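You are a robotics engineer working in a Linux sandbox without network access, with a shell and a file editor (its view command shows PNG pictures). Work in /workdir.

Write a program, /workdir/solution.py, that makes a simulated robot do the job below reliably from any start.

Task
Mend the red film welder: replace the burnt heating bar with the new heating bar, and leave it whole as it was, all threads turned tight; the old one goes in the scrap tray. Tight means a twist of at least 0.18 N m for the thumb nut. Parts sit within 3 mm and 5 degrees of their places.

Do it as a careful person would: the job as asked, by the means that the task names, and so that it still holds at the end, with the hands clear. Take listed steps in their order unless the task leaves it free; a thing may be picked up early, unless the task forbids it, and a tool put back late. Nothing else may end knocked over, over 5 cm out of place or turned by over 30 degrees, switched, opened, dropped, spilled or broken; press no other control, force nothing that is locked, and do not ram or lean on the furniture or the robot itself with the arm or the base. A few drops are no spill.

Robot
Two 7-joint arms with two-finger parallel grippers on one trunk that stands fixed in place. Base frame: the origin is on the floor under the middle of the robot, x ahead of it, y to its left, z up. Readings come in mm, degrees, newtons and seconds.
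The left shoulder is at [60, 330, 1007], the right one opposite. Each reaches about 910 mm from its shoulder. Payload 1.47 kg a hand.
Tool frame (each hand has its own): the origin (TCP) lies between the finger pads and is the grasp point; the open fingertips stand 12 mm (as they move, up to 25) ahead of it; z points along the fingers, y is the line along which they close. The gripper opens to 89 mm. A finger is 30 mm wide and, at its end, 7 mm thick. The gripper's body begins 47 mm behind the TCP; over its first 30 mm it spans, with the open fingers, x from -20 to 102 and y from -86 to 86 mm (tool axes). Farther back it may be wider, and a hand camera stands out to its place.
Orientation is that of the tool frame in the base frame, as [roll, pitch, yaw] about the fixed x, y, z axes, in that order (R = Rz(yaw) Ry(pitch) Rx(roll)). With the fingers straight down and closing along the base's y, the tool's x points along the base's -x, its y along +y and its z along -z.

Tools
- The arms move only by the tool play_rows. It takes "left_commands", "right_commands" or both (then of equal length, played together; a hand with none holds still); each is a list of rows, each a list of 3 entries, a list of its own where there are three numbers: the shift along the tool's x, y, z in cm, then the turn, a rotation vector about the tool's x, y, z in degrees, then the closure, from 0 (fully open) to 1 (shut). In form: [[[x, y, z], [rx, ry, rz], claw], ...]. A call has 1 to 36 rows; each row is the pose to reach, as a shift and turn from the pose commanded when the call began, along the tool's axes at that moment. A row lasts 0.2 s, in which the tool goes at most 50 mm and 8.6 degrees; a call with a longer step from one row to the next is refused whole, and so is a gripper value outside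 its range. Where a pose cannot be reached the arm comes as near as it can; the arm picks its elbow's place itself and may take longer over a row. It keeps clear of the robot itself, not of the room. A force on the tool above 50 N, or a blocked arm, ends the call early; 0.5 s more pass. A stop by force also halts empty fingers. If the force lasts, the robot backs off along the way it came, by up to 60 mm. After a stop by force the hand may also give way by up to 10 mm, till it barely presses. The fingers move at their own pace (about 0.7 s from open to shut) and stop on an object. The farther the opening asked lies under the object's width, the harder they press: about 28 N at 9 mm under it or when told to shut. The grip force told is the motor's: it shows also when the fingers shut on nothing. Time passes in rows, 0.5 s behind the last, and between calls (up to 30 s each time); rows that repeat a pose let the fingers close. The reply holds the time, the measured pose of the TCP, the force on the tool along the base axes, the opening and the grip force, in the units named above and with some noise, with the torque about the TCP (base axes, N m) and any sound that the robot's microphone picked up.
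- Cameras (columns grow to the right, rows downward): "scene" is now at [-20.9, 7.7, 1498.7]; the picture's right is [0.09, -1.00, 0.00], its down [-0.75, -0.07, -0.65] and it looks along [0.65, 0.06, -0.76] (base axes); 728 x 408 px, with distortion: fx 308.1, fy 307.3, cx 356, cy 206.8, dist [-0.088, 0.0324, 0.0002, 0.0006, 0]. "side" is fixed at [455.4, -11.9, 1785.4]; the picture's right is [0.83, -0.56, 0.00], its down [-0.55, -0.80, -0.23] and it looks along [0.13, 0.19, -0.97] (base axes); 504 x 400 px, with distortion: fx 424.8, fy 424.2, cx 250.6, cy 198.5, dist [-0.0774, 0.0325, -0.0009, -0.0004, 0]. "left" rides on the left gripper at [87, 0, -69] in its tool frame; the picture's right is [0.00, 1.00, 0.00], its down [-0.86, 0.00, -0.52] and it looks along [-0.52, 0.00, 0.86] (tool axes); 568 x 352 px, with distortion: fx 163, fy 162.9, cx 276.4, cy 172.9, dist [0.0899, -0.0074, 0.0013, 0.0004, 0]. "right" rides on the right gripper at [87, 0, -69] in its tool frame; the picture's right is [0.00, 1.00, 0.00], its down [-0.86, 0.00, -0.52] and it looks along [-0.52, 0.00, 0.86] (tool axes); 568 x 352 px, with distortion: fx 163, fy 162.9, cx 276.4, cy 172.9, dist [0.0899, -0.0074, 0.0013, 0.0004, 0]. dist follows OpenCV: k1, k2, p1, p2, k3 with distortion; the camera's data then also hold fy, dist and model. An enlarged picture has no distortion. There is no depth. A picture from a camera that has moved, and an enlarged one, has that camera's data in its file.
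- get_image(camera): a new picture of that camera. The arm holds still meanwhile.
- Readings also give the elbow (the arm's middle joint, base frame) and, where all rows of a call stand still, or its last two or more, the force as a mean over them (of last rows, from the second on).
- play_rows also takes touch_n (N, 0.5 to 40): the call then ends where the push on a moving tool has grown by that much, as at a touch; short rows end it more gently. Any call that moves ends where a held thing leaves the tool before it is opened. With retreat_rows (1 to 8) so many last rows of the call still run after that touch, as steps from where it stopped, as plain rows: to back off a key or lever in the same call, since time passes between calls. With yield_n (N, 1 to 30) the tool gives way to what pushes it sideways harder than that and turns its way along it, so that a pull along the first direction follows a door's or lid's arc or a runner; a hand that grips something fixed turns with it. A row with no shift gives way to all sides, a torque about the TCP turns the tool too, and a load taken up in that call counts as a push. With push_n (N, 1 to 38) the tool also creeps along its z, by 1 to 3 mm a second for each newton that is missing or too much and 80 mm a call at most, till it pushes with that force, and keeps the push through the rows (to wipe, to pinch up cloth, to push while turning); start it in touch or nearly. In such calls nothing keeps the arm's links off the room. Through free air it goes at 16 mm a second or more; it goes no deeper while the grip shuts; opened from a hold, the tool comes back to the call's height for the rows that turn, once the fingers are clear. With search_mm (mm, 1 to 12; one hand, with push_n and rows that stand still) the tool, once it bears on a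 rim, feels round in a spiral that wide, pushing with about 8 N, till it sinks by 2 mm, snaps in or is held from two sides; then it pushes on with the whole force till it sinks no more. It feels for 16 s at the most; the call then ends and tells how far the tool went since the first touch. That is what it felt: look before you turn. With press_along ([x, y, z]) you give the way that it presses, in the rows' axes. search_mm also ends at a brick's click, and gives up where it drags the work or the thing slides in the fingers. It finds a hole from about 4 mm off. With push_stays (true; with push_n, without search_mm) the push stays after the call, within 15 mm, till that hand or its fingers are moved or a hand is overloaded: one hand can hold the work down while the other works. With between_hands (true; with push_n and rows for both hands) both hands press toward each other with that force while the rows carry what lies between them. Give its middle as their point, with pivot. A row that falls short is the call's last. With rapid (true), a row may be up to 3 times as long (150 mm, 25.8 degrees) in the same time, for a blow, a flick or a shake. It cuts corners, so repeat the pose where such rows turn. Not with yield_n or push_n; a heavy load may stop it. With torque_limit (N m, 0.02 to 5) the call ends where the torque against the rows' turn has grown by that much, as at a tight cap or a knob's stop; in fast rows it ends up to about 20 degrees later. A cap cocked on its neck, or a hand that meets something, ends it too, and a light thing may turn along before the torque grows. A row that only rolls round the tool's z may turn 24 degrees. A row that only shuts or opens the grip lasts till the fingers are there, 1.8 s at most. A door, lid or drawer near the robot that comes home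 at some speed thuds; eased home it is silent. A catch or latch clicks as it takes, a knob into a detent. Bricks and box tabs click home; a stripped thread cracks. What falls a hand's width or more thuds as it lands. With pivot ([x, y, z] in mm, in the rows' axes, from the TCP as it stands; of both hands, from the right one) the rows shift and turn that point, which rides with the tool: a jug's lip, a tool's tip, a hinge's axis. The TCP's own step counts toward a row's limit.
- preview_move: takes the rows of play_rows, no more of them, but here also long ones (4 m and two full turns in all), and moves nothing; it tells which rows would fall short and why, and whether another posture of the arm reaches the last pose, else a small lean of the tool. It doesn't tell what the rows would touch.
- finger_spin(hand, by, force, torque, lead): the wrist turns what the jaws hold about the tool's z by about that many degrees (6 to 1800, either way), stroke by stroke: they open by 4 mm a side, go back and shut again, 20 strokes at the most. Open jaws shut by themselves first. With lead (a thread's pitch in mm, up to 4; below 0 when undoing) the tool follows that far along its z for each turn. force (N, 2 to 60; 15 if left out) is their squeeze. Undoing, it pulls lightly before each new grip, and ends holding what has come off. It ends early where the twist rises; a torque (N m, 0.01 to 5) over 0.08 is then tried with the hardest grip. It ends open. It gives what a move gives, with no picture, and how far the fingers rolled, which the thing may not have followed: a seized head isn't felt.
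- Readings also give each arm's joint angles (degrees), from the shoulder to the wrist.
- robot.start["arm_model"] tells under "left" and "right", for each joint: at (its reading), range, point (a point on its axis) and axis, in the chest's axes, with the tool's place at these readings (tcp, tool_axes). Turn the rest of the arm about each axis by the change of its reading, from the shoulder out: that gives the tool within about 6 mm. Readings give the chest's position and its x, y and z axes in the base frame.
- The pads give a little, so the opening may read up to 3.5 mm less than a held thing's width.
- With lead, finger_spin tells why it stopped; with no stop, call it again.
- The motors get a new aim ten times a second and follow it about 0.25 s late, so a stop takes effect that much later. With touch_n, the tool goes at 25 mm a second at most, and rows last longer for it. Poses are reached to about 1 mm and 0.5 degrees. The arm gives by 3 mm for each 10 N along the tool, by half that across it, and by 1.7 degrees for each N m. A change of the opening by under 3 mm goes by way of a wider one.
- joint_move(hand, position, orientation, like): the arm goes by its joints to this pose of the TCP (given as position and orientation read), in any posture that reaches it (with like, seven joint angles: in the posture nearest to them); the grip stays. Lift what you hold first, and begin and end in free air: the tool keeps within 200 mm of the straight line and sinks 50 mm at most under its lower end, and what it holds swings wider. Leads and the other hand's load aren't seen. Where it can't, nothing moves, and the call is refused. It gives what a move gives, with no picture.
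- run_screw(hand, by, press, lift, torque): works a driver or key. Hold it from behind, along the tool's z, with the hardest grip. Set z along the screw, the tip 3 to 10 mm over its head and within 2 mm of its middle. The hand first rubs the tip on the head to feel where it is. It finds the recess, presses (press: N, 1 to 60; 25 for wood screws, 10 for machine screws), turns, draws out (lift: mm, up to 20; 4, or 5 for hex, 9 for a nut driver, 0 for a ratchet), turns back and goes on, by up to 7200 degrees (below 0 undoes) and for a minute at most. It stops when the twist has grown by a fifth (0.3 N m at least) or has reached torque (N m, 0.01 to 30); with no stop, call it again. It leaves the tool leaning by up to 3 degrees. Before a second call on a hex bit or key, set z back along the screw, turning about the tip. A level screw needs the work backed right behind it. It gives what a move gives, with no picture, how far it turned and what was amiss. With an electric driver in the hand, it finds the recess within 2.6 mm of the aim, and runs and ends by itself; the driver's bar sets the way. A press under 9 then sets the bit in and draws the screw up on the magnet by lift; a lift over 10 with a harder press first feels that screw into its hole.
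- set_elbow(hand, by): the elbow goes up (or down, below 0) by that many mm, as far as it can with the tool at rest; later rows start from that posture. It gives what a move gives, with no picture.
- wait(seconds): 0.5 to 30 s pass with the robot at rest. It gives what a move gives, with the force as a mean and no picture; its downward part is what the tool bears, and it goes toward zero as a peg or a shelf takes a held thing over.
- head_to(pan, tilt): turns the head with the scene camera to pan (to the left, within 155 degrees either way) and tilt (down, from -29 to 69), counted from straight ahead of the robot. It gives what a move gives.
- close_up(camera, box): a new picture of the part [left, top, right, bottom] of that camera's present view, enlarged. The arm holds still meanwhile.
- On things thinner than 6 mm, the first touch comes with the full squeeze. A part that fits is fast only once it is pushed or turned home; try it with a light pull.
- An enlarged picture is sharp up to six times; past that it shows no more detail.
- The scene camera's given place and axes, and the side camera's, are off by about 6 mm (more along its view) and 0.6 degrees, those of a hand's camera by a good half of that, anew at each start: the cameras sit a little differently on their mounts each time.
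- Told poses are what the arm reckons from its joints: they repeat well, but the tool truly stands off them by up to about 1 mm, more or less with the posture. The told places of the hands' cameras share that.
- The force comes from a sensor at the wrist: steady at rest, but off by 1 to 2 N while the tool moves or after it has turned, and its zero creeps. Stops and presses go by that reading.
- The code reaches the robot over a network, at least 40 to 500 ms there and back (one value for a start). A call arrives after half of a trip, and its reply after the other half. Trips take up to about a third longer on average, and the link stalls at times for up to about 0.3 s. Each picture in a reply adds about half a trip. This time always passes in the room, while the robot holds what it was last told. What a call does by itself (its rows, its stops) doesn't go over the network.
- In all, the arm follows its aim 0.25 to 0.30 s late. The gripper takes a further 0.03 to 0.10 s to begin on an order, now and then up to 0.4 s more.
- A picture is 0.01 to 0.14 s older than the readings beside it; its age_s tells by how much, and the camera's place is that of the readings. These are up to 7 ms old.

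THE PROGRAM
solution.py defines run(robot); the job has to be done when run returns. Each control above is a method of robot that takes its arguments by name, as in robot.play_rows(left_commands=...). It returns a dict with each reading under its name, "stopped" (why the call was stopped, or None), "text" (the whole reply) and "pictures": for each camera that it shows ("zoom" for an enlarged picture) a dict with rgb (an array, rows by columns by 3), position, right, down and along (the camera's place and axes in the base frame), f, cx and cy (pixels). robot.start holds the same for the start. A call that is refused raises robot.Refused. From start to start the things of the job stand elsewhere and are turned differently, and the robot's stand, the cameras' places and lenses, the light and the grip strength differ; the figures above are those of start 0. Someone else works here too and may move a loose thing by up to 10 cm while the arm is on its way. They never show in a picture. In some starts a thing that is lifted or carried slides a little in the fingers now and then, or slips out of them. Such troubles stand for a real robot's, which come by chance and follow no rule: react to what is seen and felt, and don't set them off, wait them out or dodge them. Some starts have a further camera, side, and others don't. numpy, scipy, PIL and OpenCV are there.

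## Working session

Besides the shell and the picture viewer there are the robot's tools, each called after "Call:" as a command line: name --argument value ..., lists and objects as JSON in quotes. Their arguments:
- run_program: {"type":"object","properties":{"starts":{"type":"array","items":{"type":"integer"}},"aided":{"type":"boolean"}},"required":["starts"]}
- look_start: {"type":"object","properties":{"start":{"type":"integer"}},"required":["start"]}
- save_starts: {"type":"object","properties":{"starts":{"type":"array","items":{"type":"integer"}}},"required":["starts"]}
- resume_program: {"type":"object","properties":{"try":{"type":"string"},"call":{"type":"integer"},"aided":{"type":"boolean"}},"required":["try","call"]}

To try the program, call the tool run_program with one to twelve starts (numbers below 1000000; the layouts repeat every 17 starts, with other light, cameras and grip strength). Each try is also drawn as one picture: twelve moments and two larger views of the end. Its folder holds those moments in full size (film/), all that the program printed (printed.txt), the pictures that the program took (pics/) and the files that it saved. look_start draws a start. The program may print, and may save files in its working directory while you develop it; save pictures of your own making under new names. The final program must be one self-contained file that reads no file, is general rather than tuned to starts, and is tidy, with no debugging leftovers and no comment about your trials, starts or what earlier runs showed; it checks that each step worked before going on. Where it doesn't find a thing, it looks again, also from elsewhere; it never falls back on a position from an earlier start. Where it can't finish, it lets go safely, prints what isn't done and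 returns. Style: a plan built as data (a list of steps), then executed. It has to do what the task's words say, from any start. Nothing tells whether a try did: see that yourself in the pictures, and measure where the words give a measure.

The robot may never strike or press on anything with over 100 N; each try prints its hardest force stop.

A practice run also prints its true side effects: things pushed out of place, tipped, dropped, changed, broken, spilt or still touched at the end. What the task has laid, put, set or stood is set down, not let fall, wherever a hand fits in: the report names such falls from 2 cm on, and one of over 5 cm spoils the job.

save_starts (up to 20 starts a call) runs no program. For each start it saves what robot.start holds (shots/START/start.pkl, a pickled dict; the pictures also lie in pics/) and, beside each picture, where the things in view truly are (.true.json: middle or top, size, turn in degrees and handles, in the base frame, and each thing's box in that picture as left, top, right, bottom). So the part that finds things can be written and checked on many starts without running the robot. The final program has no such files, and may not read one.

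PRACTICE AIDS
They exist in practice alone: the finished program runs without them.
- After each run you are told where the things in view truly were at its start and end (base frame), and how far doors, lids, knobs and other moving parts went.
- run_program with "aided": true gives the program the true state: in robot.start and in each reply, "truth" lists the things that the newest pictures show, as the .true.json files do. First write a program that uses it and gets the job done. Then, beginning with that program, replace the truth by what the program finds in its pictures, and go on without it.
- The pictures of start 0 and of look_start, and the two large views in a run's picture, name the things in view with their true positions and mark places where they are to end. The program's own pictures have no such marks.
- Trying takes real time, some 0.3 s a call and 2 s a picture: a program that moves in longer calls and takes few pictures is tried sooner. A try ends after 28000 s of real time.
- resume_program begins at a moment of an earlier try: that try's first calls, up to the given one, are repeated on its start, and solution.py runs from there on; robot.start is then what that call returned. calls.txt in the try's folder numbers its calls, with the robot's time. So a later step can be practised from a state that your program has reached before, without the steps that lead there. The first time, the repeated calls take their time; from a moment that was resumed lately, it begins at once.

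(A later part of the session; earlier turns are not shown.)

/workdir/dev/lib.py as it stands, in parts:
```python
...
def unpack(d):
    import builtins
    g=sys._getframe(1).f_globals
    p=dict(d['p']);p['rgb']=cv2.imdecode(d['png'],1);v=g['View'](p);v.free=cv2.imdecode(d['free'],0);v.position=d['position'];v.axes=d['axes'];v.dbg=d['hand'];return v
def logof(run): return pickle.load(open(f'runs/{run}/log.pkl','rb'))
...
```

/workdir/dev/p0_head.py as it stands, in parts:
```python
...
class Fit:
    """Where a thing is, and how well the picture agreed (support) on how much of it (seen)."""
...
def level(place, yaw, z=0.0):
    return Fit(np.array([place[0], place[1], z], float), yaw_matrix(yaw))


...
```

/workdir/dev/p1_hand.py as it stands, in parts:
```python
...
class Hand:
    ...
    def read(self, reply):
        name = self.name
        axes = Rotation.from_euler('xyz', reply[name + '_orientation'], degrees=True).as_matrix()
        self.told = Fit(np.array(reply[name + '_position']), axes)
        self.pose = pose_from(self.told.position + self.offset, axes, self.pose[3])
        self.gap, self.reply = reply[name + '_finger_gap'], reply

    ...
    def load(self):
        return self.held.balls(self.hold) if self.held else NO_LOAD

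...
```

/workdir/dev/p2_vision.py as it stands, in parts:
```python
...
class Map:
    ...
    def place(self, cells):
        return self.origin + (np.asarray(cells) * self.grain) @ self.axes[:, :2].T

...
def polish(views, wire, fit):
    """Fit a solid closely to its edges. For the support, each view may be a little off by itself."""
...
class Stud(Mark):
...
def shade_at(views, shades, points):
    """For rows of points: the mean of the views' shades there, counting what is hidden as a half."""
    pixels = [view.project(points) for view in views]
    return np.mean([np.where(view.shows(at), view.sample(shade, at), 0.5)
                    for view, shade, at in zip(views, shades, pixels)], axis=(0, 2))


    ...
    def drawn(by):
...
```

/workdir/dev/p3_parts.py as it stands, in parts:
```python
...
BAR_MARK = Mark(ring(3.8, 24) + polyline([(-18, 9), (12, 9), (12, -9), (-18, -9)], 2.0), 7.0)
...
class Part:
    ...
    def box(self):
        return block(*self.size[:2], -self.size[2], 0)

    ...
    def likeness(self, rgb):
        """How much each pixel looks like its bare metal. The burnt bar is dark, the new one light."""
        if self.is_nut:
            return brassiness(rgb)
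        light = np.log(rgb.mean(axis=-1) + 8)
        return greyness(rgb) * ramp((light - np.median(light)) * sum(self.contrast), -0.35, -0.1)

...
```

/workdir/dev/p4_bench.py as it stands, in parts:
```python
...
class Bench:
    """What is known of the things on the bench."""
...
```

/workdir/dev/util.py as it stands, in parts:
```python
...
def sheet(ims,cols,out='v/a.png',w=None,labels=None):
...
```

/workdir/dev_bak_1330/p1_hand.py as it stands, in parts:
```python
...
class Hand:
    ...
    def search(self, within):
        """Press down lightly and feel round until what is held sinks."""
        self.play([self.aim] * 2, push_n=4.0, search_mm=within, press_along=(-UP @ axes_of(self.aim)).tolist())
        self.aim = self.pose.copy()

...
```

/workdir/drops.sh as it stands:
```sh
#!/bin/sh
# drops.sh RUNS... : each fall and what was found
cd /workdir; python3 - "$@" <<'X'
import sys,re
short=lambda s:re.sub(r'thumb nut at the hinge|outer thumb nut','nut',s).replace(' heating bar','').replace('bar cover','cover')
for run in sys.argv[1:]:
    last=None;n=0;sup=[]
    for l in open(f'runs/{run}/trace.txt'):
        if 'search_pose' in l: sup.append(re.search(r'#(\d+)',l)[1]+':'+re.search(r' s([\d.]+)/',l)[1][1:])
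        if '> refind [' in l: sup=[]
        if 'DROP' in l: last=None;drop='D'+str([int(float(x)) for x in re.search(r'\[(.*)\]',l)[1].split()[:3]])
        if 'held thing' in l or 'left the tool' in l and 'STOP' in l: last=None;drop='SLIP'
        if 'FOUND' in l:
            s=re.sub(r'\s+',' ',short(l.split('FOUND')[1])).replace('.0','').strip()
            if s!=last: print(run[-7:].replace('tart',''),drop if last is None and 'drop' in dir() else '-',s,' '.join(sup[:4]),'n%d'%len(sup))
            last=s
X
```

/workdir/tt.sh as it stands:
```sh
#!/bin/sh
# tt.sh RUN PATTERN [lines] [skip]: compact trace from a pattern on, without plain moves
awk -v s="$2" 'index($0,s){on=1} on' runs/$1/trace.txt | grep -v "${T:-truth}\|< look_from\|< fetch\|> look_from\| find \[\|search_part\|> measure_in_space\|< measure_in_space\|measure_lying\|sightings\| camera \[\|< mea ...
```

Call:
run_program --starts '[69,70,71,72,74,75,76,78,79,81,84,85]' --aided true

```text
start 69: the program ran to its end; ended at 720 s after 314 calls; force stops 0; side effects: none; picture: runs/030_start69/film.png
truly, at the start (base frame, mm): red film welder middle [623.0, -5.0, 785.0], turned -97.0 degrees; new heating bar middle [714.0, -244.0, 754.0], turned -88.0 degrees; bar cover middle [619.0, -35.0, 796.0], turned -97.0 degrees; thumb nut middle [631.0, 59.0, 807.0], turned -97.0 degrees; thumb nut middle [607.0, -129.0, 807.0], turned -97.0 degrees; burnt heating bar middle [619.0, -35.0, 788.0], turned -97.0 degrees; scrap tray top [559.0, 296.0, 744.0], turned -88.0 degrees; film welder arm middle [646.0, 181.0, 962.0], turned to 112.0 degrees (shut 0.0, open 112.0); scrap tray middle [559.0, 296.0, 752.0], turned -88.0 degrees; welder repair board middle [673.0, 40.0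, 740.0], turned -88.0 degrees
truly, at the end (base frame, mm): red film welder middle [623.0, -5.0, 785.0], turned -97.0 degrees; new heating bar middle [620.0, -35.0, 788.0], turned -97.0 degrees; bar cover middle [620.0, -35.0, 796.0], turned -97.0 degrees; thumb nut middle [631.0, 59.0, 813.0], turned 113.0 degrees; thumb nut middle [608.0, -130.0, 813.0], turned 23.0 degrees; burnt heating bar middle [556.0, 297.0, 748.0], turned -88.0 degrees; scrap tray top [559.0, 296.0, 744.0], turned -88.0 degrees; scrap tray middle [559.0, 296.0, 752.0], turned -88.0 degrees
truly, parts that move: film welder arm turns from 0 (shut) to 112 (open) degrees: 112 at the start, 112 to 112 on the way, 112 at the end
take off the thumb nut at the hinge: the thumb nut at the hinge slipped out of the fingers
take off the bar cover: the bar cover slipped out of the fingers
fit the bar cover: the bar cover slipped out of the fingers
The welder is mended.
t=720

start 70: the program ran to its end; ended at 444 s after 172 calls; force stops 0; side effects: none; picture: runs/030_start70/film.png
truly, at the start (base frame, mm): red film welder middle [741.0, 171.0, 785.0], turned -76.0 degrees; new heating bar middle [705.0, -103.0, 754.0], turned -92.0 degrees; bar cover middle [748.0, 142.0, 796.0], turned -76.0 degrees; thumb nut middle [726.0, 235.0, 807.0], turned -76.0 degrees; thumb nut middle [770.0, 50.0, 807.0], turned -76.0 degrees; burnt heating bar middle [748.0, 142.0, 788.0], turned -76.0 degrees; scrap tray top [586.0, 445.0, 744.0], turned -92.0 degrees; film welder arm middle [697.0, 354.0, 962.0], turned to 112.0 degrees (shut 0.0, open 112.0); scrap tray middle [586.0, 445.0, 752.0], turned -92.0 degrees; welder repair board middle [684.0, 182.0, 740.0], turned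 -92.0 degrees
truly, at the end (base frame, mm): red film welder middle [740.0, 171.0, 785.0], turned -76.0 degrees; new heating bar middle [705.0, -103.0, 754.0], turned -92.0 degrees; bar cover middle [747.0, 142.0, 796.0], turned -76.0 degrees; thumb nut middle [676.0, 187.0, 754.0], turned 118.0 degrees; thumb nut middle [611.0, 276.0, 747.0], turned -175.0 degrees; burnt heating bar middle [747.0, 142.0, 788.0], turned -76.0 degrees; scrap tray top [586.0, 445.0, 744.0], turned -92.0 degrees; scrap tray middle [586.0, 445.0, 752.0], turned -92.0 degrees; film welder arm middle [696.0, 354.0, 962.0], turned to 112.0 degrees (shut 0.0, open 112.0)
truly, parts that move: film welder arm turns from 0 (shut) to 112 (open) degrees: 112 at the start, 112 to 112 on the way, 112 at the end
take off the outer thumb nut: the outer thumb nut slipped out of the fingers
take off the thumb nut at the hinge: the thumb nut at the hinge slipped out of the fingers
take off the thumb nut at the hinge: the thumb nut at the hinge is out of reach
take off the thumb nut at the hinge: the thumb nut at the hinge is out of reach
take off the thumb nut at the hinge: the thumb nut at the hinge is out of reach
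take off the thumb nut at the hinge: the thumb nut at the hinge is out of reach
take off the thumb nut at the hinge: the thumb nut at the hinge is out of reach
Not done: take off the thumb nut at the hinge; take off the bar cover; put the burnt heating bar in the scrap tray; fit the new heating bar; fit the bar cover; screw on the thumb nut at the hinge; screw on the outer thumb nut; take the hands clear
t=444

start 71: the program ran to its end; ended at 391 s after 141 calls; force stops 0; side effects: none; picture: runs/030_start71/film.png
truly, at the start (base frame, mm): red film welder middle [721.0, 186.0, 785.0], turned -79.0 degrees; new heating bar middle [722.0, -192.0, 754.0], turned -89.0 degrees; bar cover middle [727.0, 157.0, 796.0], turned -79.0 degrees; thumb nut middle [709.0, 250.0, 807.0], turned -79.0 degrees; thumb nut middle [744.0, 63.0, 807.0], turned -79.0 degrees; burnt heating bar middle [727.0, 157.0, 788.0], turned -79.0 degrees; scrap tray top [574.0, 350.0, 744.0], turned -89.0 degrees; film welder arm middle [687.0, 371.0, 962.0], turned to 112.0 degrees (shut 0.0, open 112.0); scrap tray middle [574.0, 350.0, 752.0], turned -89.0 degrees
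truly, at the end (base frame, mm): red film welder middle [721.0, 186.0, 785.0], turned -80.0 degrees; new heating bar middle [722.0, -192.0, 754.0], turned -89.0 degrees; bar cover middle [727.0, 156.0, 796.0], turned -80.0 degrees; thumb nut middle [645.0, 315.0, 747.0], turned 139.0 degrees; thumb nut middle [550.0, 136.0, 747.0], turned -27.0 degrees; burnt heating bar middle [727.0, 156.0, 788.0], turned -80.0 degrees; scrap tray top [574.0, 350.0, 744.0], turned -89.0 degrees; film welder arm middle [688.0, 371.0, 962.0], turned to 112.0 degrees (shut 0.0, open 112.0); scrap tray middle [574.0, 350.0, 752.0], turned -89.0 degrees
truly, parts that move: film welder arm turns from 0 (shut) to 112 (open) degrees: 112 at the start, 112 to 112 on the way, 112 at the end
take off the thumb nut at the hinge: the thumb nut at the hinge slipped out of the fingers
take off the thumb nut at the hinge: the thumb nut at the hinge is out of reach
take off the thumb nut at the hinge: the thumb nut at the hinge is out of reach
take off the thumb nut at the hinge: the thumb nut at the hinge is out of reach
take off the thumb nut at the hinge: the thumb nut at the hinge is out of reach
take off the thumb nut at the hinge: the thumb nut at the hinge is out of reach
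Not done: take off the thumb nut at the hinge; take off the bar cover; put the burnt heating bar in the scrap tray; fit the new heating bar; fit the bar cover; screw on the thumb nut at the hinge; screw on the outer thumb nut; take the hands clear
t=391

start 72: the program ran to its end; ended at 148 s after 66 calls; force stops 0; side effects: none; picture: runs/030_start72/film.png
truly, at the start (base frame, mm): red film welder middle [701.0, -124.0, 785.0], turned -76.0 degrees; new heating bar middle [812.0, -356.0, 754.0], turned -89.0 degrees; bar cover middle [709.0, -153.0, 796.0], turned -76.0 degrees; thumb nut middle [685.0, -61.0, 807.0], turned -76.0 degrees; thumb nut middle [732.0, -245.0, 807.0], turned -76.0 degrees; burnt heating bar middle [709.0, -153.0, 788.0], turned -76.0 degrees; scrap tray top [666.0, 186.0, 744.0], turned -89.0 degrees; film welder arm middle [655.0, 58.0, 962.0], turned to 112.0 degrees (shut 0.0, open 112.0); scrap tray middle [666.0, 186.0, 752.0], turned -89.0 degrees
truly, at the end (base frame, mm): red film welder middle [702.0, -124.0, 785.0], turned -76.0 degrees; new heating bar middle [812.0, -356.0, 754.0], turned -89.0 degrees; bar cover middle [709.0, -153.0, 796.0], turned -76.0 degrees; thumb nut middle [686.0, -61.0, 807.0], turned -76.0 degrees; thumb nut middle [733.0, -284.0, 754.0], turned -179.0 degrees; burnt heating bar middle [709.0, -153.0, 788.0], turned -76.0 degrees; scrap tray top [666.0, 186.0, 744.0], turned -89.0 degrees
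truly, parts that move: film welder arm turns from 0 (shut) to 112 (open) degrees: 112 at the start, 112 to 112 on the way, 112 at the end
take off the outer thumb nut: the outer thumb nut slipped out of the fingers
take off the outer thumb nut: the outer thumb nut is out of reach
take off the outer thumb nut: the outer thumb nut is out of reach
take off the outer thumb nut: the outer thumb nut is out of reach
take off the outer thumb nut: the outer thumb nut is out of reach
take off the outer thumb nut: the outer thumb nut is out of reach
Not done: take off the outer thumb nut; take off the thumb nut at the hinge; take off the bar cover; put the burnt heating bar in the scrap tray; fit the new heating bar; fit the bar cover; screw on the thumb nut at the hinge; screw on the outer thumb nut; take the hands clear
t=148

start 74: the program ran to its end; ended at 1165 s after 536 calls; force stops 0; side effects: none; picture: runs/030_start74/film.png
truly, at the start (base frame, mm): red film welder middle [720.0, 234.0, 785.0], turned -102.0 degrees; new heating bar middle [727.0, -174.0, 754.0], turned -91.0 degrees; bar cover middle [713.0, 205.0, 796.0], turned -102.0 degrees; thumb nut middle [734.0, 298.0, 807.0], turned -102.0 degrees; thumb nut middle [693.0, 112.0, 807.0], turned -102.0 degrees; burnt heating bar middle [713.0, 205.0, 788.0], turned -102.0 degrees; scrap tray top [598.0, 372.0, 744.0], turned -91.0 degrees; welder repair board middle [700.0, 111.0, 740.0], turned -91.0 degrees; film welder arm middle [760.0, 417.0, 962.0], turned to 112.0 degrees (shut 0.0, open 112.0); scrap tray middle [598.0, 372.0, 752.0], turned -91.0 degrees
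truly, at the end (base frame, mm): red film welder middle [719.0, 234.0, 785.0], turned -102.0 degrees; new heating bar middle [713.0, 204.0, 788.0], turned -102.0 degrees; bar cover middle [713.0, 205.0, 796.0], turned -102.0 degrees; thumb nut middle [733.0, 298.0, 813.0], turned 137.0 degrees; thumb nut middle [693.0, 112.0, 813.0], turned -132.0 degrees; burnt heating bar middle [586.0, 370.0, 748.0], turned -92.0 degrees; scrap tray top [598.0, 372.0, 744.0], turned -91.0 degrees; scrap tray middle [598.0, 372.0, 752.0], turned -91.0 degrees
truly, parts that move: film welder arm turns from 0 (shut) to 112 (open) degrees: 112 at the start, 112 to 112 on the way, 112 at the end
take off the outer thumb nut: the outer thumb nut slipped out of the fingers
take off the thumb nut at the hinge: the thumb nut at the hinge slipped out of the fingers
take off the thumb nut at the hinge: the fingers met something beside the thumb nut at the hinge
take off the thumb nut at the hinge: the fingers met something beside the thumb nut at the hinge
take off the bar cover: the bar cover slipped out of the fingers
put the burnt heating bar in the scrap tray: the burnt heating bar slipped out of the fingers
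fit the new heating bar: the new heating bar slipped out of the fingers
fit the bar cover: the bar cover slipped out of the fingers
screw on the thumb nut at the hinge: the thumb nut at the hinge slipped out of the fingers
screw on the outer thumb nut: the outer thumb nut slipped out of the fingers
The welder is mended.
t=1165

start 75: the program ran to its end; ended at 1814 s after 744 calls; force stops 0; side effects: none; picture: runs/030_start75/film.png
truly, at the start (base frame, mm): red film welder middle [720.0, 126.0, 785.0], turned -89.0 degrees; new heating bar middle [724.0, -229.0, 754.0], turned -90.0 degrees; bar cover middle [720.0, 96.0, 796.0], turned -89.0 degrees; thumb nut middle [719.0, 191.0, 807.0], turned -89.0 degrees; thumb nut middle [722.0, 1.0, 807.0], turned -89.0 degrees; burnt heating bar middle [720.0, 96.0, 788.0], turned -89.0 degrees; scrap tray top [585.0, 315.0, 744.0], turned -90.0 degrees; film welder arm middle [717.0, 314.0, 962.0], turned to 112.0 degrees (shut 0.0, open 112.0); welder repair board middle [692.0, 55.0, 740.0], turned -90.0 degrees; scrap tray middle [585.0, 315.0, 752.0], turned -90.0 degrees
truly, at the end (base frame, mm): red film welder middle [719.0, 125.0, 785.0], turned -89.0 degrees; new heating bar middle [720.0, 95.0, 788.0], turned -89.0 degrees; bar cover middle [720.0, 96.0, 796.0], turned -89.0 degrees; thumb nut middle [718.0, 190.0, 813.0], turned 1.0 degrees; thumb nut middle [721.0, 0.0, 813.0], turned -59.0 degrees; burnt heating bar middle [583.0, 319.0, 748.0], turned 90.0 degrees; scrap tray top [585.0, 315.0, 744.0], turned -90.0 degrees
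truly, parts that move: film welder arm turns from 0 (shut) to 112 (open) degrees: 112 at the start, 112 to 112 on the way, 112 at the end
take off the outer thumb nut: the outer thumb nut slipped out of the fingers
take off the thumb nut at the hinge: the thumb nut at the hinge slipped out of the fingers
put the burnt heating bar in the scrap tray: the burnt heating bar slipped out of the fingers
put the burnt heating bar in the scrap tray: the burnt heating bar is not to be seen
fit the new heating bar: the new heating bar slipped out of the fingers
fit the bar cover: the bar cover slipped out of the fingers
fit the bar cover: the bar cover slipped out of the fingers
screw on the outer thumb nut: the outer thumb nut slipped out of the fingers
The welder is mended.
t=1814

start 76: the program ran to its end; ended at 1176 s after 496 calls; force stops 0; side effects: none; picture: runs/030_start76/film.png
truly, at the start (base frame, mm): red film welder middle [721.0, 182.0, 785.0], turned -94.0 degrees; new heating bar middle [719.0, -177.0, 754.0], turned -88.0 degrees; bar cover middle [718.0, 152.0, 796.0], turned -94.0 degrees; thumb nut middle [726.0, 246.0, 807.0], turned -94.0 degrees; thumb nut middle [711.0, 57.0, 807.0], turned -94.0 degrees; burnt heating bar middle [718.0, 152.0, 788.0], turned -94.0 degrees; scrap tray top [567.0, 363.0, 744.0], turned -88.0 degrees; film welder arm middle [735.0, 369.0, 962.0], turned to 112.0 degrees (shut 0.0, open 112.0); scrap tray middle [567.0, 363.0, 752.0], turned -88.0 degrees
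truly, at the end (base frame, mm): red film welder middle [721.0, 181.0, 785.0], turned -94.0 degrees; new heating bar middle [719.0, -177.0, 754.0], turned -88.0 degrees; bar cover middle [718.0, 151.0, 796.0], turned -94.0 degrees; thumb nut middle [1268.0, 679.0, 736.0], turned 73.0 degrees; thumb nut middle [653.0, -12.0, 747.0], turned -57.0 degrees; burnt heating bar middle [718.0, 151.0, 788.0], turned -94.0 degrees; scrap tray top [567.0, 363.0, 744.0], turned -88.0 degrees; scrap tray middle [567.0, 363.0, 752.0], turned -88.0 degrees
truly, parts that move: film welder arm turns from 0 (shut) to 112 (open) degrees: 112 at the start, 112 to 112 on the way, 112 at the end
take off the thumb nut at the hinge: the thumb nut at the hinge slipped out of the fingers
take off the thumb nut at the hinge: the thumb nut at the hinge is not to be seen
take off the thumb nut at the hinge: the thumb nut at the hinge is not to be seen
take off the thumb nut at the hinge: the thumb nut at the hinge is not to be seen
take off the thumb nut at the hinge: the thumb nut at the hinge is not to be seen
take off the thumb nut at the hinge: the thumb nut at the hinge is not to be seen
Not done: take off the thumb nut at the hinge; take off the bar cover; put the burnt heating bar in the scrap tray; fit the new heating bar; fit the bar cover; screw on the thumb nut at the hinge; screw on the outer thumb nut; take the hands clear
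t=1176

start 78: the program ran to its end; ended at 2551 s after 870 calls; force stops 0; side effects: none; picture: runs/030_start78/film.png
truly, at the start (base frame, mm): red film welder middle [723.0, 130.0, 785.0], turned -72.0 degrees; new heating bar middle [691.0, -252.0, 754.0], turned -92.0 degrees; bar cover middle [732.0, 101.0, 796.0], turned -72.0 degrees; thumb nut middle [703.0, 191.0, 807.0], turned -72.0 degrees; thumb nut middle [761.0, 10.0, 807.0], turned -72.0 degrees; burnt heating bar middle [732.0, 101.0, 788.0], turned -72.0 degrees; scrap tray top [573.0, 297.0, 744.0], turned -92.0 degrees; film welder arm middle [666.0, 308.0, 962.0], turned to 112.0 degrees (shut 0.0, open 112.0); scrap tray middle [573.0, 297.0, 752.0], turned -92.0 degrees; welder repair board middle [670.0, 33.0, 740.0], turned -92.0 degrees
truly, at the end (base frame, mm): red film welder middle [723.0, 129.0, 785.0], turned -72.0 degrees; new heating bar middle [691.0, -252.0, 754.0], turned -92.0 degrees; bar cover middle [627.0, -32.0, 744.0], turned -32.0 degrees; thumb nut middle [620.0, 89.0, 747.0], turned 18.0 degrees; thumb nut middle [551.0, 84.0, 747.0], turned -71.0 degrees; burnt heating bar middle [569.0, 294.0, 748.0], turned -93.0 degrees; scrap tray top [573.0, 297.0, 744.0], turned -92.0 degrees; film welder arm middle [666.0, 308.0, 962.0], turned to 112.0 degrees (shut 0.0, open 112.0)
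truly, parts that move: film welder arm turns from 0 (shut) to 112 (open) degrees: 112 at the start, 112 to 112 on the way, 112 at the end
take off the outer thumb nut: the outer thumb nut slipped out of the fingers
take off the outer thumb nut: the outer thumb nut slipped out of the fingers
take off the thumb nut at the hinge: the thumb nut at the hinge slipped out of the fingers
take off the bar cover: the bar cover slipped out of the fingers
fit the new heating bar: the new heating bar is not to be seen
fit the new heating bar: the new heating bar could not be picked up
fit the new heating bar: the new heating bar could not be picked up
fit the new heating bar: the new heating bar could not be picked up
fit the new heating bar: the new heating bar could not be picked up
fit the new heating bar: the new heating bar could not be picked up
Not done: fit the new heating bar; fit the bar cover; screw on the thumb nut at the hinge; screw on the outer thumb nut; take the hands clear
t=2551

start 79: the program ran to its end; ended at 810 s after 373 calls; force stops 0; side effects: none; picture: runs/030_start79/film.png
truly, at the start (base frame, mm): red film welder middle [735.0, 152.0, 785.0], turned -93.0 degrees; new heating bar middle [731.0, -149.0, 754.0], turned -89.0 degrees; bar cover middle [733.0, 122.0, 796.0], turned -93.0 degrees; thumb nut middle [738.0, 217.0, 807.0], turned -93.0 degrees; thumb nut middle [729.0, 27.0, 807.0], turned -93.0 degrees; burnt heating bar middle [733.0, 122.0, 788.0], turned -93.0 degrees; scrap tray top [620.0, 263.0, 744.0], turned 94.0 degrees; scrap tray middle [620.0, 263.0, 752.0], turned 94.0 degrees; film welder arm middle [745.0, 339.0, 962.0], turned to 112.0 degrees (shut 0.0, open 112.0); welder repair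 board middle [694.0, 136.0, 740.0], turned -89.0 degrees
truly, at the end (base frame, mm): red film welder middle [731.0, 152.0, 785.0], turned -92.0 degrees; new heating bar middle [731.0, 122.0, 788.0], turned -92.0 degrees; bar cover middle [731.0, 122.0, 796.0], turned -92.0 degrees; thumb nut middle [734.0, 217.0, 813.0], turned -61.0 degrees; thumb nut middle [727.0, 27.0, 813.0], turned -2.0 degrees; burnt heating bar middle [615.0, 264.0, 748.0], turned -88.0 degrees; scrap tray top [617.0, 263.0, 744.0], turned 93.0 degrees
truly, parts that move: film welder arm turns from 0 (shut) to 112 (open) degrees: 112 at the start, 112 to 112 on the way, 112 at the end
take off the outer thumb nut: the outer thumb nut slipped out of the fingers
take off the bar cover: the bar cover slipped out of the fingers
put the burnt heating bar in the scrap tray: the burnt heating bar slipped out of the fingers
fit the bar cover: the left arm falls short
screw on the thumb nut at the hinge: the studs cannot be made out
The welder is mended.
t=810

start 81: the program ran to its end; ended at 521 s after 239 calls; force stops 0; side effects: none; picture: runs/030_start81/film.png
truly, at the start (base frame, mm): red film welder middle [736.0, 215.0, 785.0], turned -96.0 degrees; new heating bar middle [723.0, -97.0, 754.0], turned -90.0 degrees; bar cover middle [733.0, 185.0, 796.0], turned -96.0 degrees; thumb nut middle [744.0, 280.0, 807.0], turned -96.0 degrees; thumb nut middle [723.0, 91.0, 807.0], turned -96.0 degrees; burnt heating bar middle [733.0, 185.0, 788.0], turned -96.0 degrees; scrap tray top [587.0, 447.0, 744.0], turned -90.0 degrees; film welder arm middle [757.0, 402.0, 962.0], turned to 112.0 degrees (shut 0.0, open 112.0); scrap tray middle [587.0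, 447.0, 752.0], turned -90.0 degrees
truly, at the end (base frame, mm): red film welder middle [737.0, 215.0, 785.0], turned -96.0 degrees; new heating bar middle [734.0, 185.0, 788.0], turned -97.0 degrees; bar cover middle [734.0, 185.0, 796.0], turned -96.0 degrees; thumb nut middle [744.0, 280.0, 813.0], turned -156.0 degrees; thumb nut middle [723.0, 91.0, 813.0], turned 23.0 degrees; burnt heating bar middle [585.0, 446.0, 748.0], turned 89.0 degrees; scrap tray top [587.0, 447.0, 744.0], turned -90.0 degrees; scrap tray middle [587.0, 447.0, 752.0], turned -90.0 degrees
truly, parts that move: film welder arm turns from 0 (shut) to 112 (open) degrees: 112 at the start, 112 to 112 on the way, 112 at the end
fit the bar cover: the bar cover slipped out of the fingers
The welder is mended.
t=521

start 84: the program ran to its end; ended at 837 s after 398 calls; force stops 0; side effects: burnt bar was dropped, not set down; picture: runs/030_start84/film.png
truly, at the start (base frame, mm): red film welder middle [723.0, 156.0, 785.0], turned -86.0 degrees; new heating bar middle [723.0, -256.0, 754.0], turned -91.0 degrees; bar cover middle [725.0, 126.0, 796.0], turned -86.0 degrees; thumb nut middle [719.0, 221.0, 807.0], turned -86.0 degrees; thumb nut middle [732.0, 32.0, 807.0], turned -86.0 degrees; burnt heating bar middle [725.0, 126.0, 788.0], turned -86.0 degrees; scrap tray top [593.0, 291.0, 744.0], turned -91.0 degrees; film welder arm middle [710.0, 344.0, 962.0], turned to 112.0 degrees (shut 0.0, open 112.0); scrap tray middle [593.0, 291.0, 752.0], turned -91.0 degrees; welder repair board middle [695.0, 30.0, 740.0], turned -91.0 degrees
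truly, at the end (base frame, mm): red film welder middle [723.0, 156.0, 785.0], turned -86.0 degrees; new heating bar middle [725.0, 126.0, 788.0], turned -86.0 degrees; bar cover middle [725.0, 126.0, 796.0], turned -86.0 degrees; thumb nut middle [719.0, 221.0, 813.0], turned 124.0 degrees; thumb nut middle [731.0, 32.0, 813.0], turned -26.0 degrees; burnt heating bar middle [590.0, 292.0, 748.0], turned -91.0 degrees; scrap tray top [593.0, 291.0, 744.0], turned -91.0 degrees; film welder arm middle [711.0, 344.0, 962.0], turned to 112.0 degrees (shut 0.0, open 112.0)
truly, parts that move: film welder arm turns from 0 (shut) to 112 (open) degrees: 112 at the start, 112 to 112 on the way, 112 at the end
take off the thumb nut at the hinge: the thumb nut at the hinge slipped out of the fingers
take off the bar cover: the bar cover slipped out of the fingers
put the burnt heating bar in the scrap tray: the burnt heating bar slipped out of the fingers
fit the bar cover: the bar cover slipped out of the fingers
screw on the thumb nut at the hinge: the thumb nut at the hinge slipped out of the fingers
screw on the outer thumb nut: the outer thumb nut slipped out of the fingers
The welder is mended.
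t=837

start 85: the program ran to its end; ended at 1619 s after 627 calls; force stops 0; side effects: none; picture: runs/030_start85/film.png
truly, at the start (base frame, mm): red film welder middle [615.0, 63.0, 785.0], turned -90.0 degrees; new heating bar middle [691.0, -177.0, 754.0], turned -90.0 degrees; bar cover middle [615.0, 33.0, 796.0], turned -90.0 degrees; thumb nut middle [615.0, 128.0, 807.0], turned -90.0 degrees; thumb nut middle [616.0, -62.0, 807.0], turned -90.0 degrees; burnt heating bar middle [615.0, 33.0, 788.0], turned -90.0 degrees; scrap tray top [556.0, 368.0, 744.0], turned -90.0 degrees; film welder arm middle [615.0, 251.0, 962.0], turned to 112.0 degrees (shut 0.0, open 112.0); scrap tray middle [556.0, 368.0, 752.0], turned -90.0 degrees; welder repair board middle [661.0, 108.0, 740.0], turned -90.0 degrees
truly, at the end (base frame, mm): red film welder middle [615.0, 63.0, 785.0], turned -90.0 degrees; new heating bar middle [616.0, 33.0, 788.0], turned -90.0 degrees; bar cover middle [615.0, 34.0, 796.0], turned -90.0 degrees; thumb nut middle [615.0, 128.0, 813.0], turned 150.0 degrees; thumb nut middle [616.0, -62.0, 813.0], turned 60.0 degrees; burnt heating bar middle [554.0, 364.0, 748.0], turned -90.0 degrees; scrap tray top [556.0, 368.0, 744.0], turned -90.0 degrees; film welder arm middle [615.0, 251.0, 962.0], turned to 112.0 degrees (shut 0.0, open 112.0); scrap tray middle [556.0, 368.0, 752.0], turned -90.0 degrees
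truly, parts that move: film welder arm turns from 0 (shut) to 112 (open) degrees: 112 at the start, 112 to 112 on the way, 112 at the end
take off the thumb nut at the hinge: the thumb nut at the hinge slipped out of the fingers
take off the thumb nut at the hinge: the fingers met something beside the thumb nut at the hinge
take off the bar cover: the bar cover slipped out of the fingers
put the burnt heating bar in the scrap tray: the burnt heating bar slipped out of the fingers
put the burnt heating bar in the scrap tray: the burnt heating bar is not to be seen
put the burnt heating bar in the scrap tray: the burnt heating bar is not to be seen
fit the bar cover: the fingers did not get the bar cover
screw on the thumb nut at the hinge: the thumb nut at the hinge slipped out of the fingers
The welder is mended.
t=1619
```

```bash
cd /workdir && ./tt.sh 030_start78 "STEP 6" 70 | cut -c1-170; grep -n "find_rails" runs/030_start78/trace.txt | cut -c1-200
```

```text
 528.0 STEP 6 call 224
 528.0 > fit_on_studs [new]
 528.0 > fetch [new, .]
 528.0 < plan_fetch [new, -> Carry(133 right hold ([0. 0. 17.8] y0.0 t180.0) to ([578.41 -92.09 748.] y-47.8) RELAY) cpu 4.7
 528.0 > pick [right, new, ([0. 0. 17.8] y0.0 t180.0)]
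 528.0 > calibrate [right, new]
 528.0 > locate_part [right, new, [636.29 -264.67 848. 6.47 0. 0.], 20]
 537.8 > refind [new]
 540.0 > measure_anew [right, new, ([688.77 -252.65 751.68] y88.4)]
 556.0 #48 search_pose none s0.00/ cpu 6.2
 556.0 > measure_anew [right, new, ([692.37 -231.92 772.3] y88.5)]
 567.0 #49 search_pose none s0.00/ cpu 6.0
 567.0 > measure_anew [right, new, ([687.75 -267.94 751.71] y88.5)]
 578.0 #50 search_pose none s0.00/ cpu 5.8
 585.7 > measure_anew [right, new, ([491.73 -321.96 798.] y-104.4)]
 602.4 #54 search_pose none s0.00/ cpu 5.6
 602.4 > measure_anew [right, new, ([469.6 -371.2 750.26] y-134.0)]
 613.8 #55 search_pose none s0.00/ cpu 5.5
 613.8 > measure_anew [right, new, ([446.24 -304.19 773.16] y-122.1)]
 625.5 #56 search_pose none s0.00/ cpu 5.7
 633.3 > measure_anew [left, new, ([534.49 71.93 772.69] y-112.4)]
 653.2 #60 search_pose none s0.00/ cpu 4.9
 653.2 > measure_anew [right, new, ([568.52 -243.01 797.47] y173.4)]
 668.2 #61 search_pose none s0.00/ cpu 4.8
 668.2 > measure_anew [right, new, ([528.72 -180.86 749.92] y175.5)]
 677.9 #62 search_pose none s0.00/ cpu 4.9
 688.2 > measure_anew [left, new, ([527.98 67.43 750.13] y-168.3)]
 702.4 #66 search_pose none s0.00/ cpu 4.5
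 702.4 > measure_anew [left, new, ([665.75 3.4 773.19] y114.2)]
 712.0 #67 search_pose none s0.00/ cpu 4.6
 712.0 > measure_anew [left, new, ([717.77 98.12 797.29] y98.0)]
 721.2 #68 search_pose none s0.00/ cpu 5.2
 729.8 > measure_anew [left, new, ([556.56 324.83 798.68] y92.6)]
 746.4 #72 search_pose none s0.00/ cpu 5.8
 746.4 > measure_anew [left, new, ([666.73 193.2 772.72] y-119.6)]
 759.4 #73 search_pose none s0.00/ cpu 8.6
 759.4 > measure_anew [left, new, ([523.32 369.65 749.59] y87.9)]
 775.4 #74 search_pose none s0.00/ cpu 8.4
 775.4 ! refind the new is not to be seen
 775.4 FOUND new lost [681. -259.6 754.] y-93 t0 true ([691.0, -252.0, 754.0], -92.0, 0)
 775.4 ! locate_part the new is not to be seen
 775.4 ! calibrate the new is not to be seen
 775.4 ! pick the new is not to be seen
 775.4 ! fetch the new is not to be seen
 775.4 ! fit_on_studs the new is not to be seen
 775.4 > recover []
 785.2 STEP 6 call 332
 785.2 > fit_on_studs [new]
 785.2 > refind [new]
 791.5 > measure_anew [right, new, ([708.32 -204.39 750.16] y-91.3)]
 814.2 #78 search_pose ([690.68 -253.08 755.54] y-90.4 t2.5 s0.56/0.66) cpu 9.1
 814.2 FOUND new bench [690.6 -253.2 751.5] y-90 t3 askew true ([691.0, -252.0, 754.0], -92.0, 0)
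 814.2 > fetch [new, .]
 814.2 < plan_fetch [new, -> Carry(134 right hold ([0. 0. 17.8] y0.0 t180.0) to ([578.41 -92.09 748.] y-47.8) RELAY) cpu 6.6
 814.2 > pick [right, new, ([0. 0. 17.8] y0.0 t180.0)]
 814.2 > calibrate [right, new]
 814.2 > locate_part [right, bar cover, [588.03 -53.7 838. 27.61 0. 0.], 20]
 831.8 > refind [bar cover]
 839.0 > measure_anew [left, bar cover, ([627.74 -32.48 748.75] y147.6)]
 861.2 #84 search_pose ([627.82 -32.9 747.67] y147.5 t0.2 s0.72/0.74) cpu 9.1
 861.2 FOUND bar cover bench [627.8 -32.9 744.] y-32 t0 true ([627.0, -32.0, 744.0], -32.0, 0)
 861.2 < locate_part -> False cpu 27.1
 861.2 < pick -> False cpu 27.1
 861.2 < plan_fetch [new, -> Carry(134 right hold ([0. 0. 17.8] y0.0 t180.0) to ([578.41 -92.09 748.] y-47.8) RELAY) cpu 6.8
 861.2 > pick [right, new, ([0. 0. 17.8] y0.0 t180.0)]
 861.2 > calibrate [right, new]
 861.2 > locate_part [right, bar cover, [587.95 -53.76 838. 27.61 0. 0.], 20]
 883.9 > refind [bar cover]
 890.3 > measure_anew [left, bar cover, ([628.46 -32.54 749.63] y147.5)]
 913.8 #90 search_pose ([627.88 -32.79 747.42] y147.5 t0.4 s0.74/0.74) cpu 9.5
25:    5.5   #8 find_rails [., Fit([ 702.16 -256.06  758.  ] y87.2 t0.0 s0.00/0.00)] -> Fit([ 627.25 -252.36    0.  ] y177.2 t0.0 s0.66/0.00) 
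```

```bash
cd /workdir && ./drops.sh 030_start70 030_start71 030_start72 030_start76 030_start84 | cut -c1-170; grep -h -B3 -A3 -m1 "plan_nudge the" runs/030_start7[012]/trace.txt | grep -v truth | sed 's/  */ /g' | cut -c1-150
```

```text
s70 D[602, 281, 871] nut bench [610.6 276. 747. ] y65 t0 true ([611, 276, 747], -175, 0) 22:.94 n1
s70 SLIP nut bench [675.4 186.3 752.8] y117 t89 INV askew true ([676, 187, 754], 118, 90) 24:.00 28:.00 29:.00 30:.00 n5
s71 D[693, 206, 873] nut bench [645.5 313.4 747. ] y50 t0 true ([645, 315, 747], 139, 0) 24:.90 n1
s72 D[732, -292, 873] nut bench [ 733. -284.6 754.4] y2 t89 askew true ([733, -284, 754], -179, 90) 23:.84 n1
s76 D[608, 264, 870] nut lost [582.1 320.8 849.7] y12 t0 true ([653, -12, 747], -57, 0) 24:.00 25:.00 26:.00 27:.00 n16
s84 D[717, 221, 874] nut welder [717.9 221. 812.8] y-34 t0 true ([719, 221, 813], 85, 0) 20:.98 n1
s84 D[614, -1, 805] cover bench [614.4 -2.6 744. ] y-90 t0 true ([615, -3, 744], -90, 0) 27:.80 n1
s84 D[589, 292, 837] burnt bench [587.7 300.1 748. ] y-91 t0 true ([588, 300, 748], -91, 0) 34:.00 35:.00 36:.81 n3
s84 D[614, -2, 805] cover bench [613.5 -3.9 744. ] y-90 t0 true ([614, -3, 744], -90, 0) 63:.69 n1
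s84 D[595, -65, 823] nut bench [587.3 -84. 747. ] y2 t0 true ([588, -83, 747], 152, 0) 72:.92 n1
s84 D[690, -18, 872] nut bench [689.4 -24.3 747. ] y-39 t0 true ([690, -23, 747], 22, 0) 79:.91 n1
 429.4 > fetch [thumb nut at the hinge, .]
 429.4 < plan_fetch [thumb nut at the hinge, [left, right], options] -> Carry(inf None hold None to None ) 
 429.4 > nudge [thumb nut at the hinge]
 429.4 ! plan_nudge the thumb nut at the hinge is out of reach
 429.4 ! nudge the thumb nut at the hinge is out of reach
 429.4 ! fetch the thumb nut at the hinge is out of reach
 429.4 ! lay_aside the thumb nut at the hinge is out of reach
--
 378.1 > fetch [thumb nut at the hinge, .]
 378.1 < plan_fetch [thumb nut at the hinge, [left, right], options] -> Carry(inf None hold None to None ) 
 378.1 > nudge [thumb nut at the hinge]
 378.1 ! plan_nudge the thumb nut at the hinge is out of reach
 378.1 ! nudge the thumb nut at the hinge is out of reach
 378.1 ! fetch the thumb nut at the hinge is out of reach
 378.1 ! lay_aside the thumb nut at the hinge is out of reach
--
 139.2 > fetch [outer thumb nut, .]
 139.2 < plan_fetch [outer thumb nut, [left, right], options] -> Carry(inf None hold None to None ) 
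 139.2 > nudge [outer thumb nut]
 139.2 ! plan_nudge the outer thumb nut is out of reach
 139.2 ! nudge the outer thumb nut is out of reach
 139.2 ! fetch the outer thumb nut is out of reach
 139.2 ! lay_aside the outer thumb nut is out of reach
```

```bash
cd /workdir && awk '/STEP 6/{on=1} on' runs/030_start78/trace.txt | grep "find \[\|sightings\|measure_lying" | head -12 | sed 's/  */ /g' | cut -c1-200; ./py <<'E'
from dev.lib import *
load('p0_head','p2_vision','p1_hand','p3_parts','p4_bench','p5_job')
L=logof('030_start78'); part=Bench().new_bar
ks=[k for k,e in enumerate(L) if e[0]=='find' and 528<e[1]<540]; print(ks)
ims=[]
for k in ks:
    a=L[k][2]; v=unpack(a[1]); r=L[k][3]; ims.append(drawn(v,BAR_MARK.outline,[Fit(r[1],r[2]),Fit(a[2][1],a[2][2])]))
T=level((691,-252),-92,758)
for k in (48,):
    views=[unpack(v) for v in L[k][2][0]]
    f=polish(views,part.wire,T); shades=[part.likeness(v.rgb).astype(np.float32) for v in views]
    spots=np.array([(x,y,0) for x in (-101,101) for y in (-4,0,4)])+part.box.centre
    print(k,f.position.round(1),round(f.tilt),round(f.support,2),round(f.seen,2),'shade',shade_at(views,shades,f.place(spots)[None]))
    ims+=[drawn(v,part.wire,[T]) for v in views]
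sheet(ims,3,w=520)
E
```

```text
 537.8 > measure_lying [right, new heating bar, 20]
 537.8 #43 find [., ., Fit([ 676.32 -354.49 758. ] y-92.8 t0.0 s0.00/0.00), 20] -> Fit([ 684.99 -348.47 750.47] y-91.3 t0.0 s0.98/1.00) 
 537.8 #44 find [., ., Fit([ 685.68 -164.72 758. ] y87.2 t0.0 s0.00/0.00), 20] -> Fit([ 689.84 -157.41 750.51] y88.5 t0.0 s0.99/1.00) 
 537.8 sightings [Fit([ 687.82 -253.08 754.15] y-91.4 t0.0 s0.00/0.00), 1.43]
 537.8 > refind [new heating bar]
 785.2 > refind [new heating bar]
 831.8 > measure_lying [right, bar cover, 20]
 831.8 #79 find [., ., Fit([708.1 -83.77 748. ] y-32.4 t0.0 s0.00/0.00), 20] -> Fit([705.89 -85.71 738.92] y-32.2 t0.0 s0.92/1.00) 
 831.8 #80 find [., ., Fit([547.71 18.08 748. ] y147.6 t0.0 s0.00/0.00), 20] -> Fit([542.07 16.85 738.49] y147.9 t0.0 s0.97/1.00) 
 831.8 sightings [Fit([624.84 -33.9 744.15] y-32.1 t0.0 s0.00/0.00), 1.24]
 831.8 > refind [bar cover]
 883.9 > measure_lying [right, bar cover, 20]
[43, 44]
48 [ 691.  -251.5  757.7] 1 0.29 0.62 shade [1.]
```

View /workdir/v/a.png

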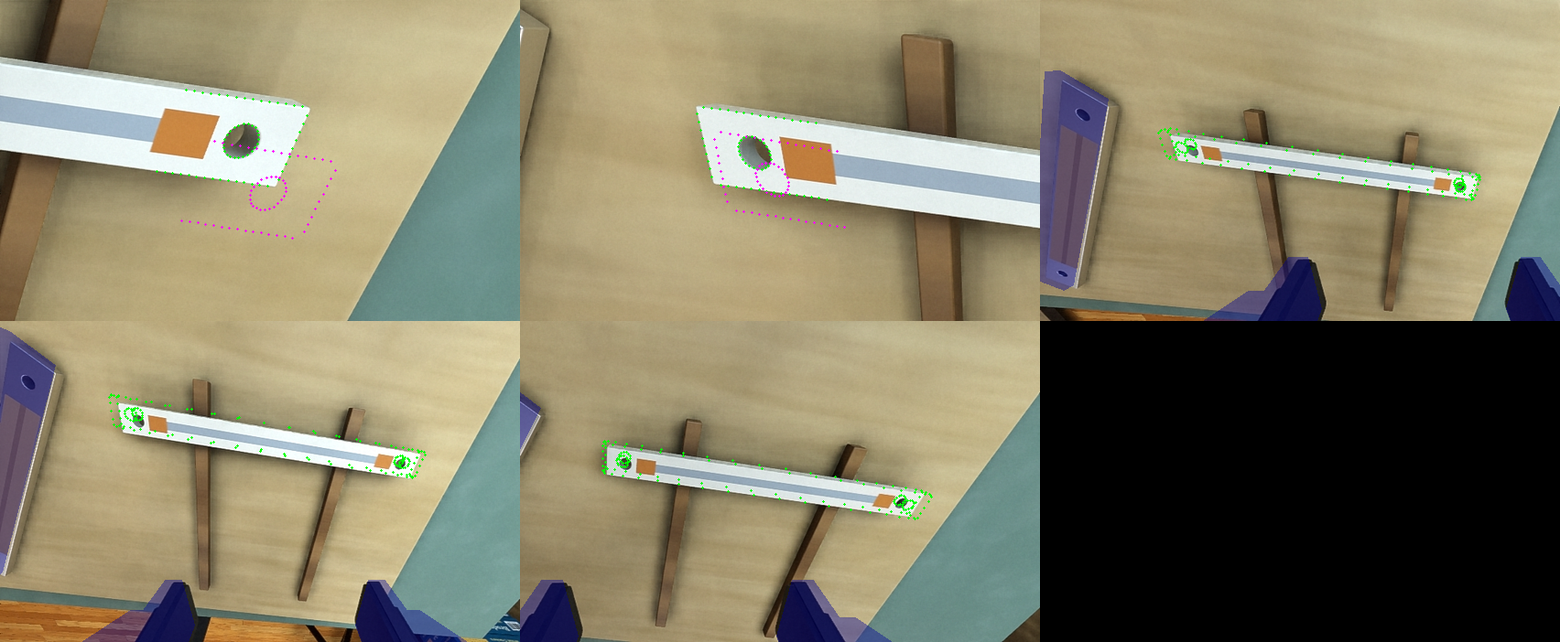

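```bash
cd /workdir && python3 - <<'E'
import glob,re,numpy as np
F=[]
for f in glob.glob('runs/0[123][0-9]_start*/trace.txt'):
    last=None;L=open(f).read().split('\n')
    for i,l in enumerate(L):
        m=re.search(r'camera \[([^\]]*)\].*\[([^\]]*)\]$',l)
        if m: last=np.array(m[1].split(),float),np.array(m[2].split(),float)
        if ('> calibrate' in l or i==len(L)-1) and last is not None:
            if len(last[1])>=5: F.append((f.split('/')[1].split('t')[-1],*last[0],last[1].max()))
            last=None
U={}
for r in F: U.setdefault((r[0],round(r[1]/1.5),round(r[3]/2)),r[1:])
A=np.array(list(U.values()));print(len(A),A.std(axis=0).round(2),np.abs(A).max(axis=0).round(2));print(np.sort(A[:,2]).round(1));print(np.sort(A[:,6]).round(2)[-15:])
E
./tt.sh 030_start84 "STEP 5" 62 | cut -c1-160
```

```text
105 [2.01 1.84 3.17 0.22 0.25 0.21 0.19] [5.61 4.93 8.47 0.66 0.68 0.61 1.11]
[-8.5 -8.  -7.8 -7.5 -7.3 -7.2 -7.  -5.5 -5.1 -5.  -4.8 -4.7 -4.5 -4.1
 -3.9 -3.8 -3.6 -3.4 -3.  -3.  -2.8 -2.7 -2.6 -2.5 -2.3 -2.2 -2.  -1.9
 -1.8 -1.8 -1.7 -1.5 -1.5 -1.4 -1.3 -1.1 -1.  -1.  -0.9 -0.8 -0.7 -0.4
 -0.2 -0.1 -0.   0.1  0.1  0.1  0.3  0.3  0.6  0.6  0.6  0.6  0.7  0.7
  0.7  0.7  0.8  0.8  0.9  0.9  1.   1.   1.   1.1  1.2  1.3  1.4  1.5
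  1.5  1.5  1.6  1.7  1.8  1.8  1.9  2.   2.   2.   2.1  2.2  2.4  2.4
  2.4  2.8  2.8  2.8  2.8  2.9  3.   3.   3.   3.2  3.2  3.3  3.3  3.9
  4.3  4.4  4.5  4.5  4.6  4.7  5.3]
[0.42 0.42 0.45 0.47 0.47 0.5  0.53 0.63 0.67 0.68 0.69 0.86 0.9  0.97
 1.11]
 437.7 STEP 5 call 171
 437.7 > scrap [burnt]
 437.7 > locate_tray [left]
 444.7 #28 find_tray [., [591.81 286.07 0.], 140] -> ([589.49 292.15 0.] y89.0 t0.0 s0.88/1.00) 
 444.7 > fetch [burnt, .]
 444.7 < plan_fetch [burnt, -> Carry(40 left hold ([0. 0. 17.8] y0.0 t180.0) to ([589.49 292.15 752.] y-91.0) ) cpu 1.2
 444.7 > pick [left, burnt, ([0. 0. 17.8] y0.0 t180.0)]
 444.7 > locate_welder [left, [inner, outer], [724.31 126.18 849.8 -86.07 0. 0.]]
 448.6 > sight_welder [left, [inner, outer], ([724.31 126.18 0.] y-86.1), 5, [20 20 1 0 0 5]]
 448.6 < sight_welder -> True 
 448.6 > take [left, burnt, [724.11 126.12 809.8 -86.08 -0. 0.], 34]
 453.0 c178 l n9 {'touch_n': 6.0} [725.3, 125.5, 810.3] [180.0, 0.0, -85.9] g33.6/0 F [0.3, 0.0, 0.0]
 454.4 > lift [left, burnt, ([0. 0. 17.8] y0.0 t180.0)]
 457.6 < pick -> True 
 457.6 > set_down [left, options]
 457.6 > place_for [left, options]
 457.6 < place_for -> [[589.49 292.15 769.8 -90.99 -0. -0.], ([589.49 292.15 752.] y-91.0)] 
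 457.6 DROP burnt [589.49 292.15 837.9 -90.99 0. -0.]
 462.9 ! set_down the burnt slipped out of the fingers
 462.9 ! scrap the burnt slipped out of the fingers
 462.9 > recover []
 466.6 STEP 5 call 185
 466.6 > scrap [burnt]
 466.6 > refind [burnt]
 468.7 > measure_anew [left, burnt, ([587.7 299.78 749.53] y89.2)]
 482.9 #34 search_pose none s0.00/ cpu 4.6
 482.9 > measure_anew [left, burnt, ([627.79 360.98 749.68] y142.0)]
 491.9 #35 search_pose none s0.00/ cpu 5.8
 491.9 > measure_anew [left, burnt, ([564.33 274.91 772.71] y89.6)]
 503.5 #36 search_pose ([587.72 300.12 751.68] y89.3 t0.9 s0.81/0.75) cpu 5.0
 503.5 FOUND burnt bench [587.7 300.1 748.] y-91 t0 true ([588.0, 300.0, 748.0], -91.0, 0)
 503.5 > locate_tray [left]
 509.8 #37 find_tray [., [589.49 292.15 0.], 140] -> ([589.34 292.72 0.] y89.0 t0.0 s0.80/1.00) 
 509.8 < plan_fetch [burnt, -> Carry(79 left hold ([0. 0. 17.8] y0.0 t180.0) to ([589.34 292.72 752.] y-91.0) ) cpu 3.9
 509.8 > fetch [burnt, .]
 509.8 < plan_fetch [burnt, -> Carry(79 left hold ([0. 0. 17.8] y0.0 t180.0) to ([589.34 292.72 752.] y-91.0) ) cpu 3.4
 509.8 > pick [left, burnt, ([0. 0. 17.8] y0.0 t180.0)]
 509.8 > locate_part [left, burnt, [587.72 300.12 809.8 -90.68 0. 0.]]
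 519.6 < locate_part -> True 
 519.6 > take [left, burnt, [587.84 299.92 769.8 -90.68 -0. 0.], 34]
 523.6 c212 l n8 {'touch_n': 6.0} [588.4, 299.5, 770.3] [179.8, 0.1, -90.7] g33.6/0 F [0.0, -0.1, -0.1]
 524.9 > lift [left, burnt, ([0. 0. 17.8] y0.0 t180.0)]
 528.0 < pick -> True 
 528.0 > set_down [left, options]
 528.0 > place_for [left, options]
 528.0 < place_for -> [[589.34 292.72 769.8 -90.96 -0. -0.], ([589.34 292.72 752.] y-91.0)] 
 529.2 > measure_held [left]
 529.2 HELD burnt change [-0. 0.1 -0.2] t0.0 err [0.3 -1. -0.5] tilt 0.1/0
 533.0 > lower [left, [589.28 292.67 770.01 -91.17 -0.02 -0.]]
 534.9 c220 l n6 {'touch_n': 5.0} [589.5, 292.9, 774.1] [-179.9, 0.1, -91.2] g18.0/28 F [0.0, -0.1, -0.6]
 537.5 c221 l n9 {'touch_n': 3.0} [590.4, 292.4, 770.1] [-179.9, 0.1, -91.2] g18.0/28 F [0.0, 0.0, 0.4]
 537.5 < lower -> -0.16 
 537.5 > release [left, ([589.67 292.72 752.] y-91.0)]
 540.0 > locate_part [left, burnt, [589.58 292.64 839.85 -91.2 -0.1 0.1], 16]
 541.1 < locate_part -> True 
 541.1 > locate_tray [left]
 543.9 #42 find_tray [., [589.34 292.72 0.], 140] -> ([589.44 292.43 0.] y89.0 t0.0 s0.80/1.00) 
 543.9 STEP 6 call 228
 543.9 > fit_on_studs [new]
 543.9 > fetch [new, .]
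 543.9 < plan_fetch [new, -> Carry(115 right hold ([0. 0. 17.8] y180.0 t180.0) to ([554.46 13.37 748.] y-90.1) RELAY) cpu 3.0
 543.9 > pick [right, new, ([0. 0. 17.8] y180.0 t180.0)]
```

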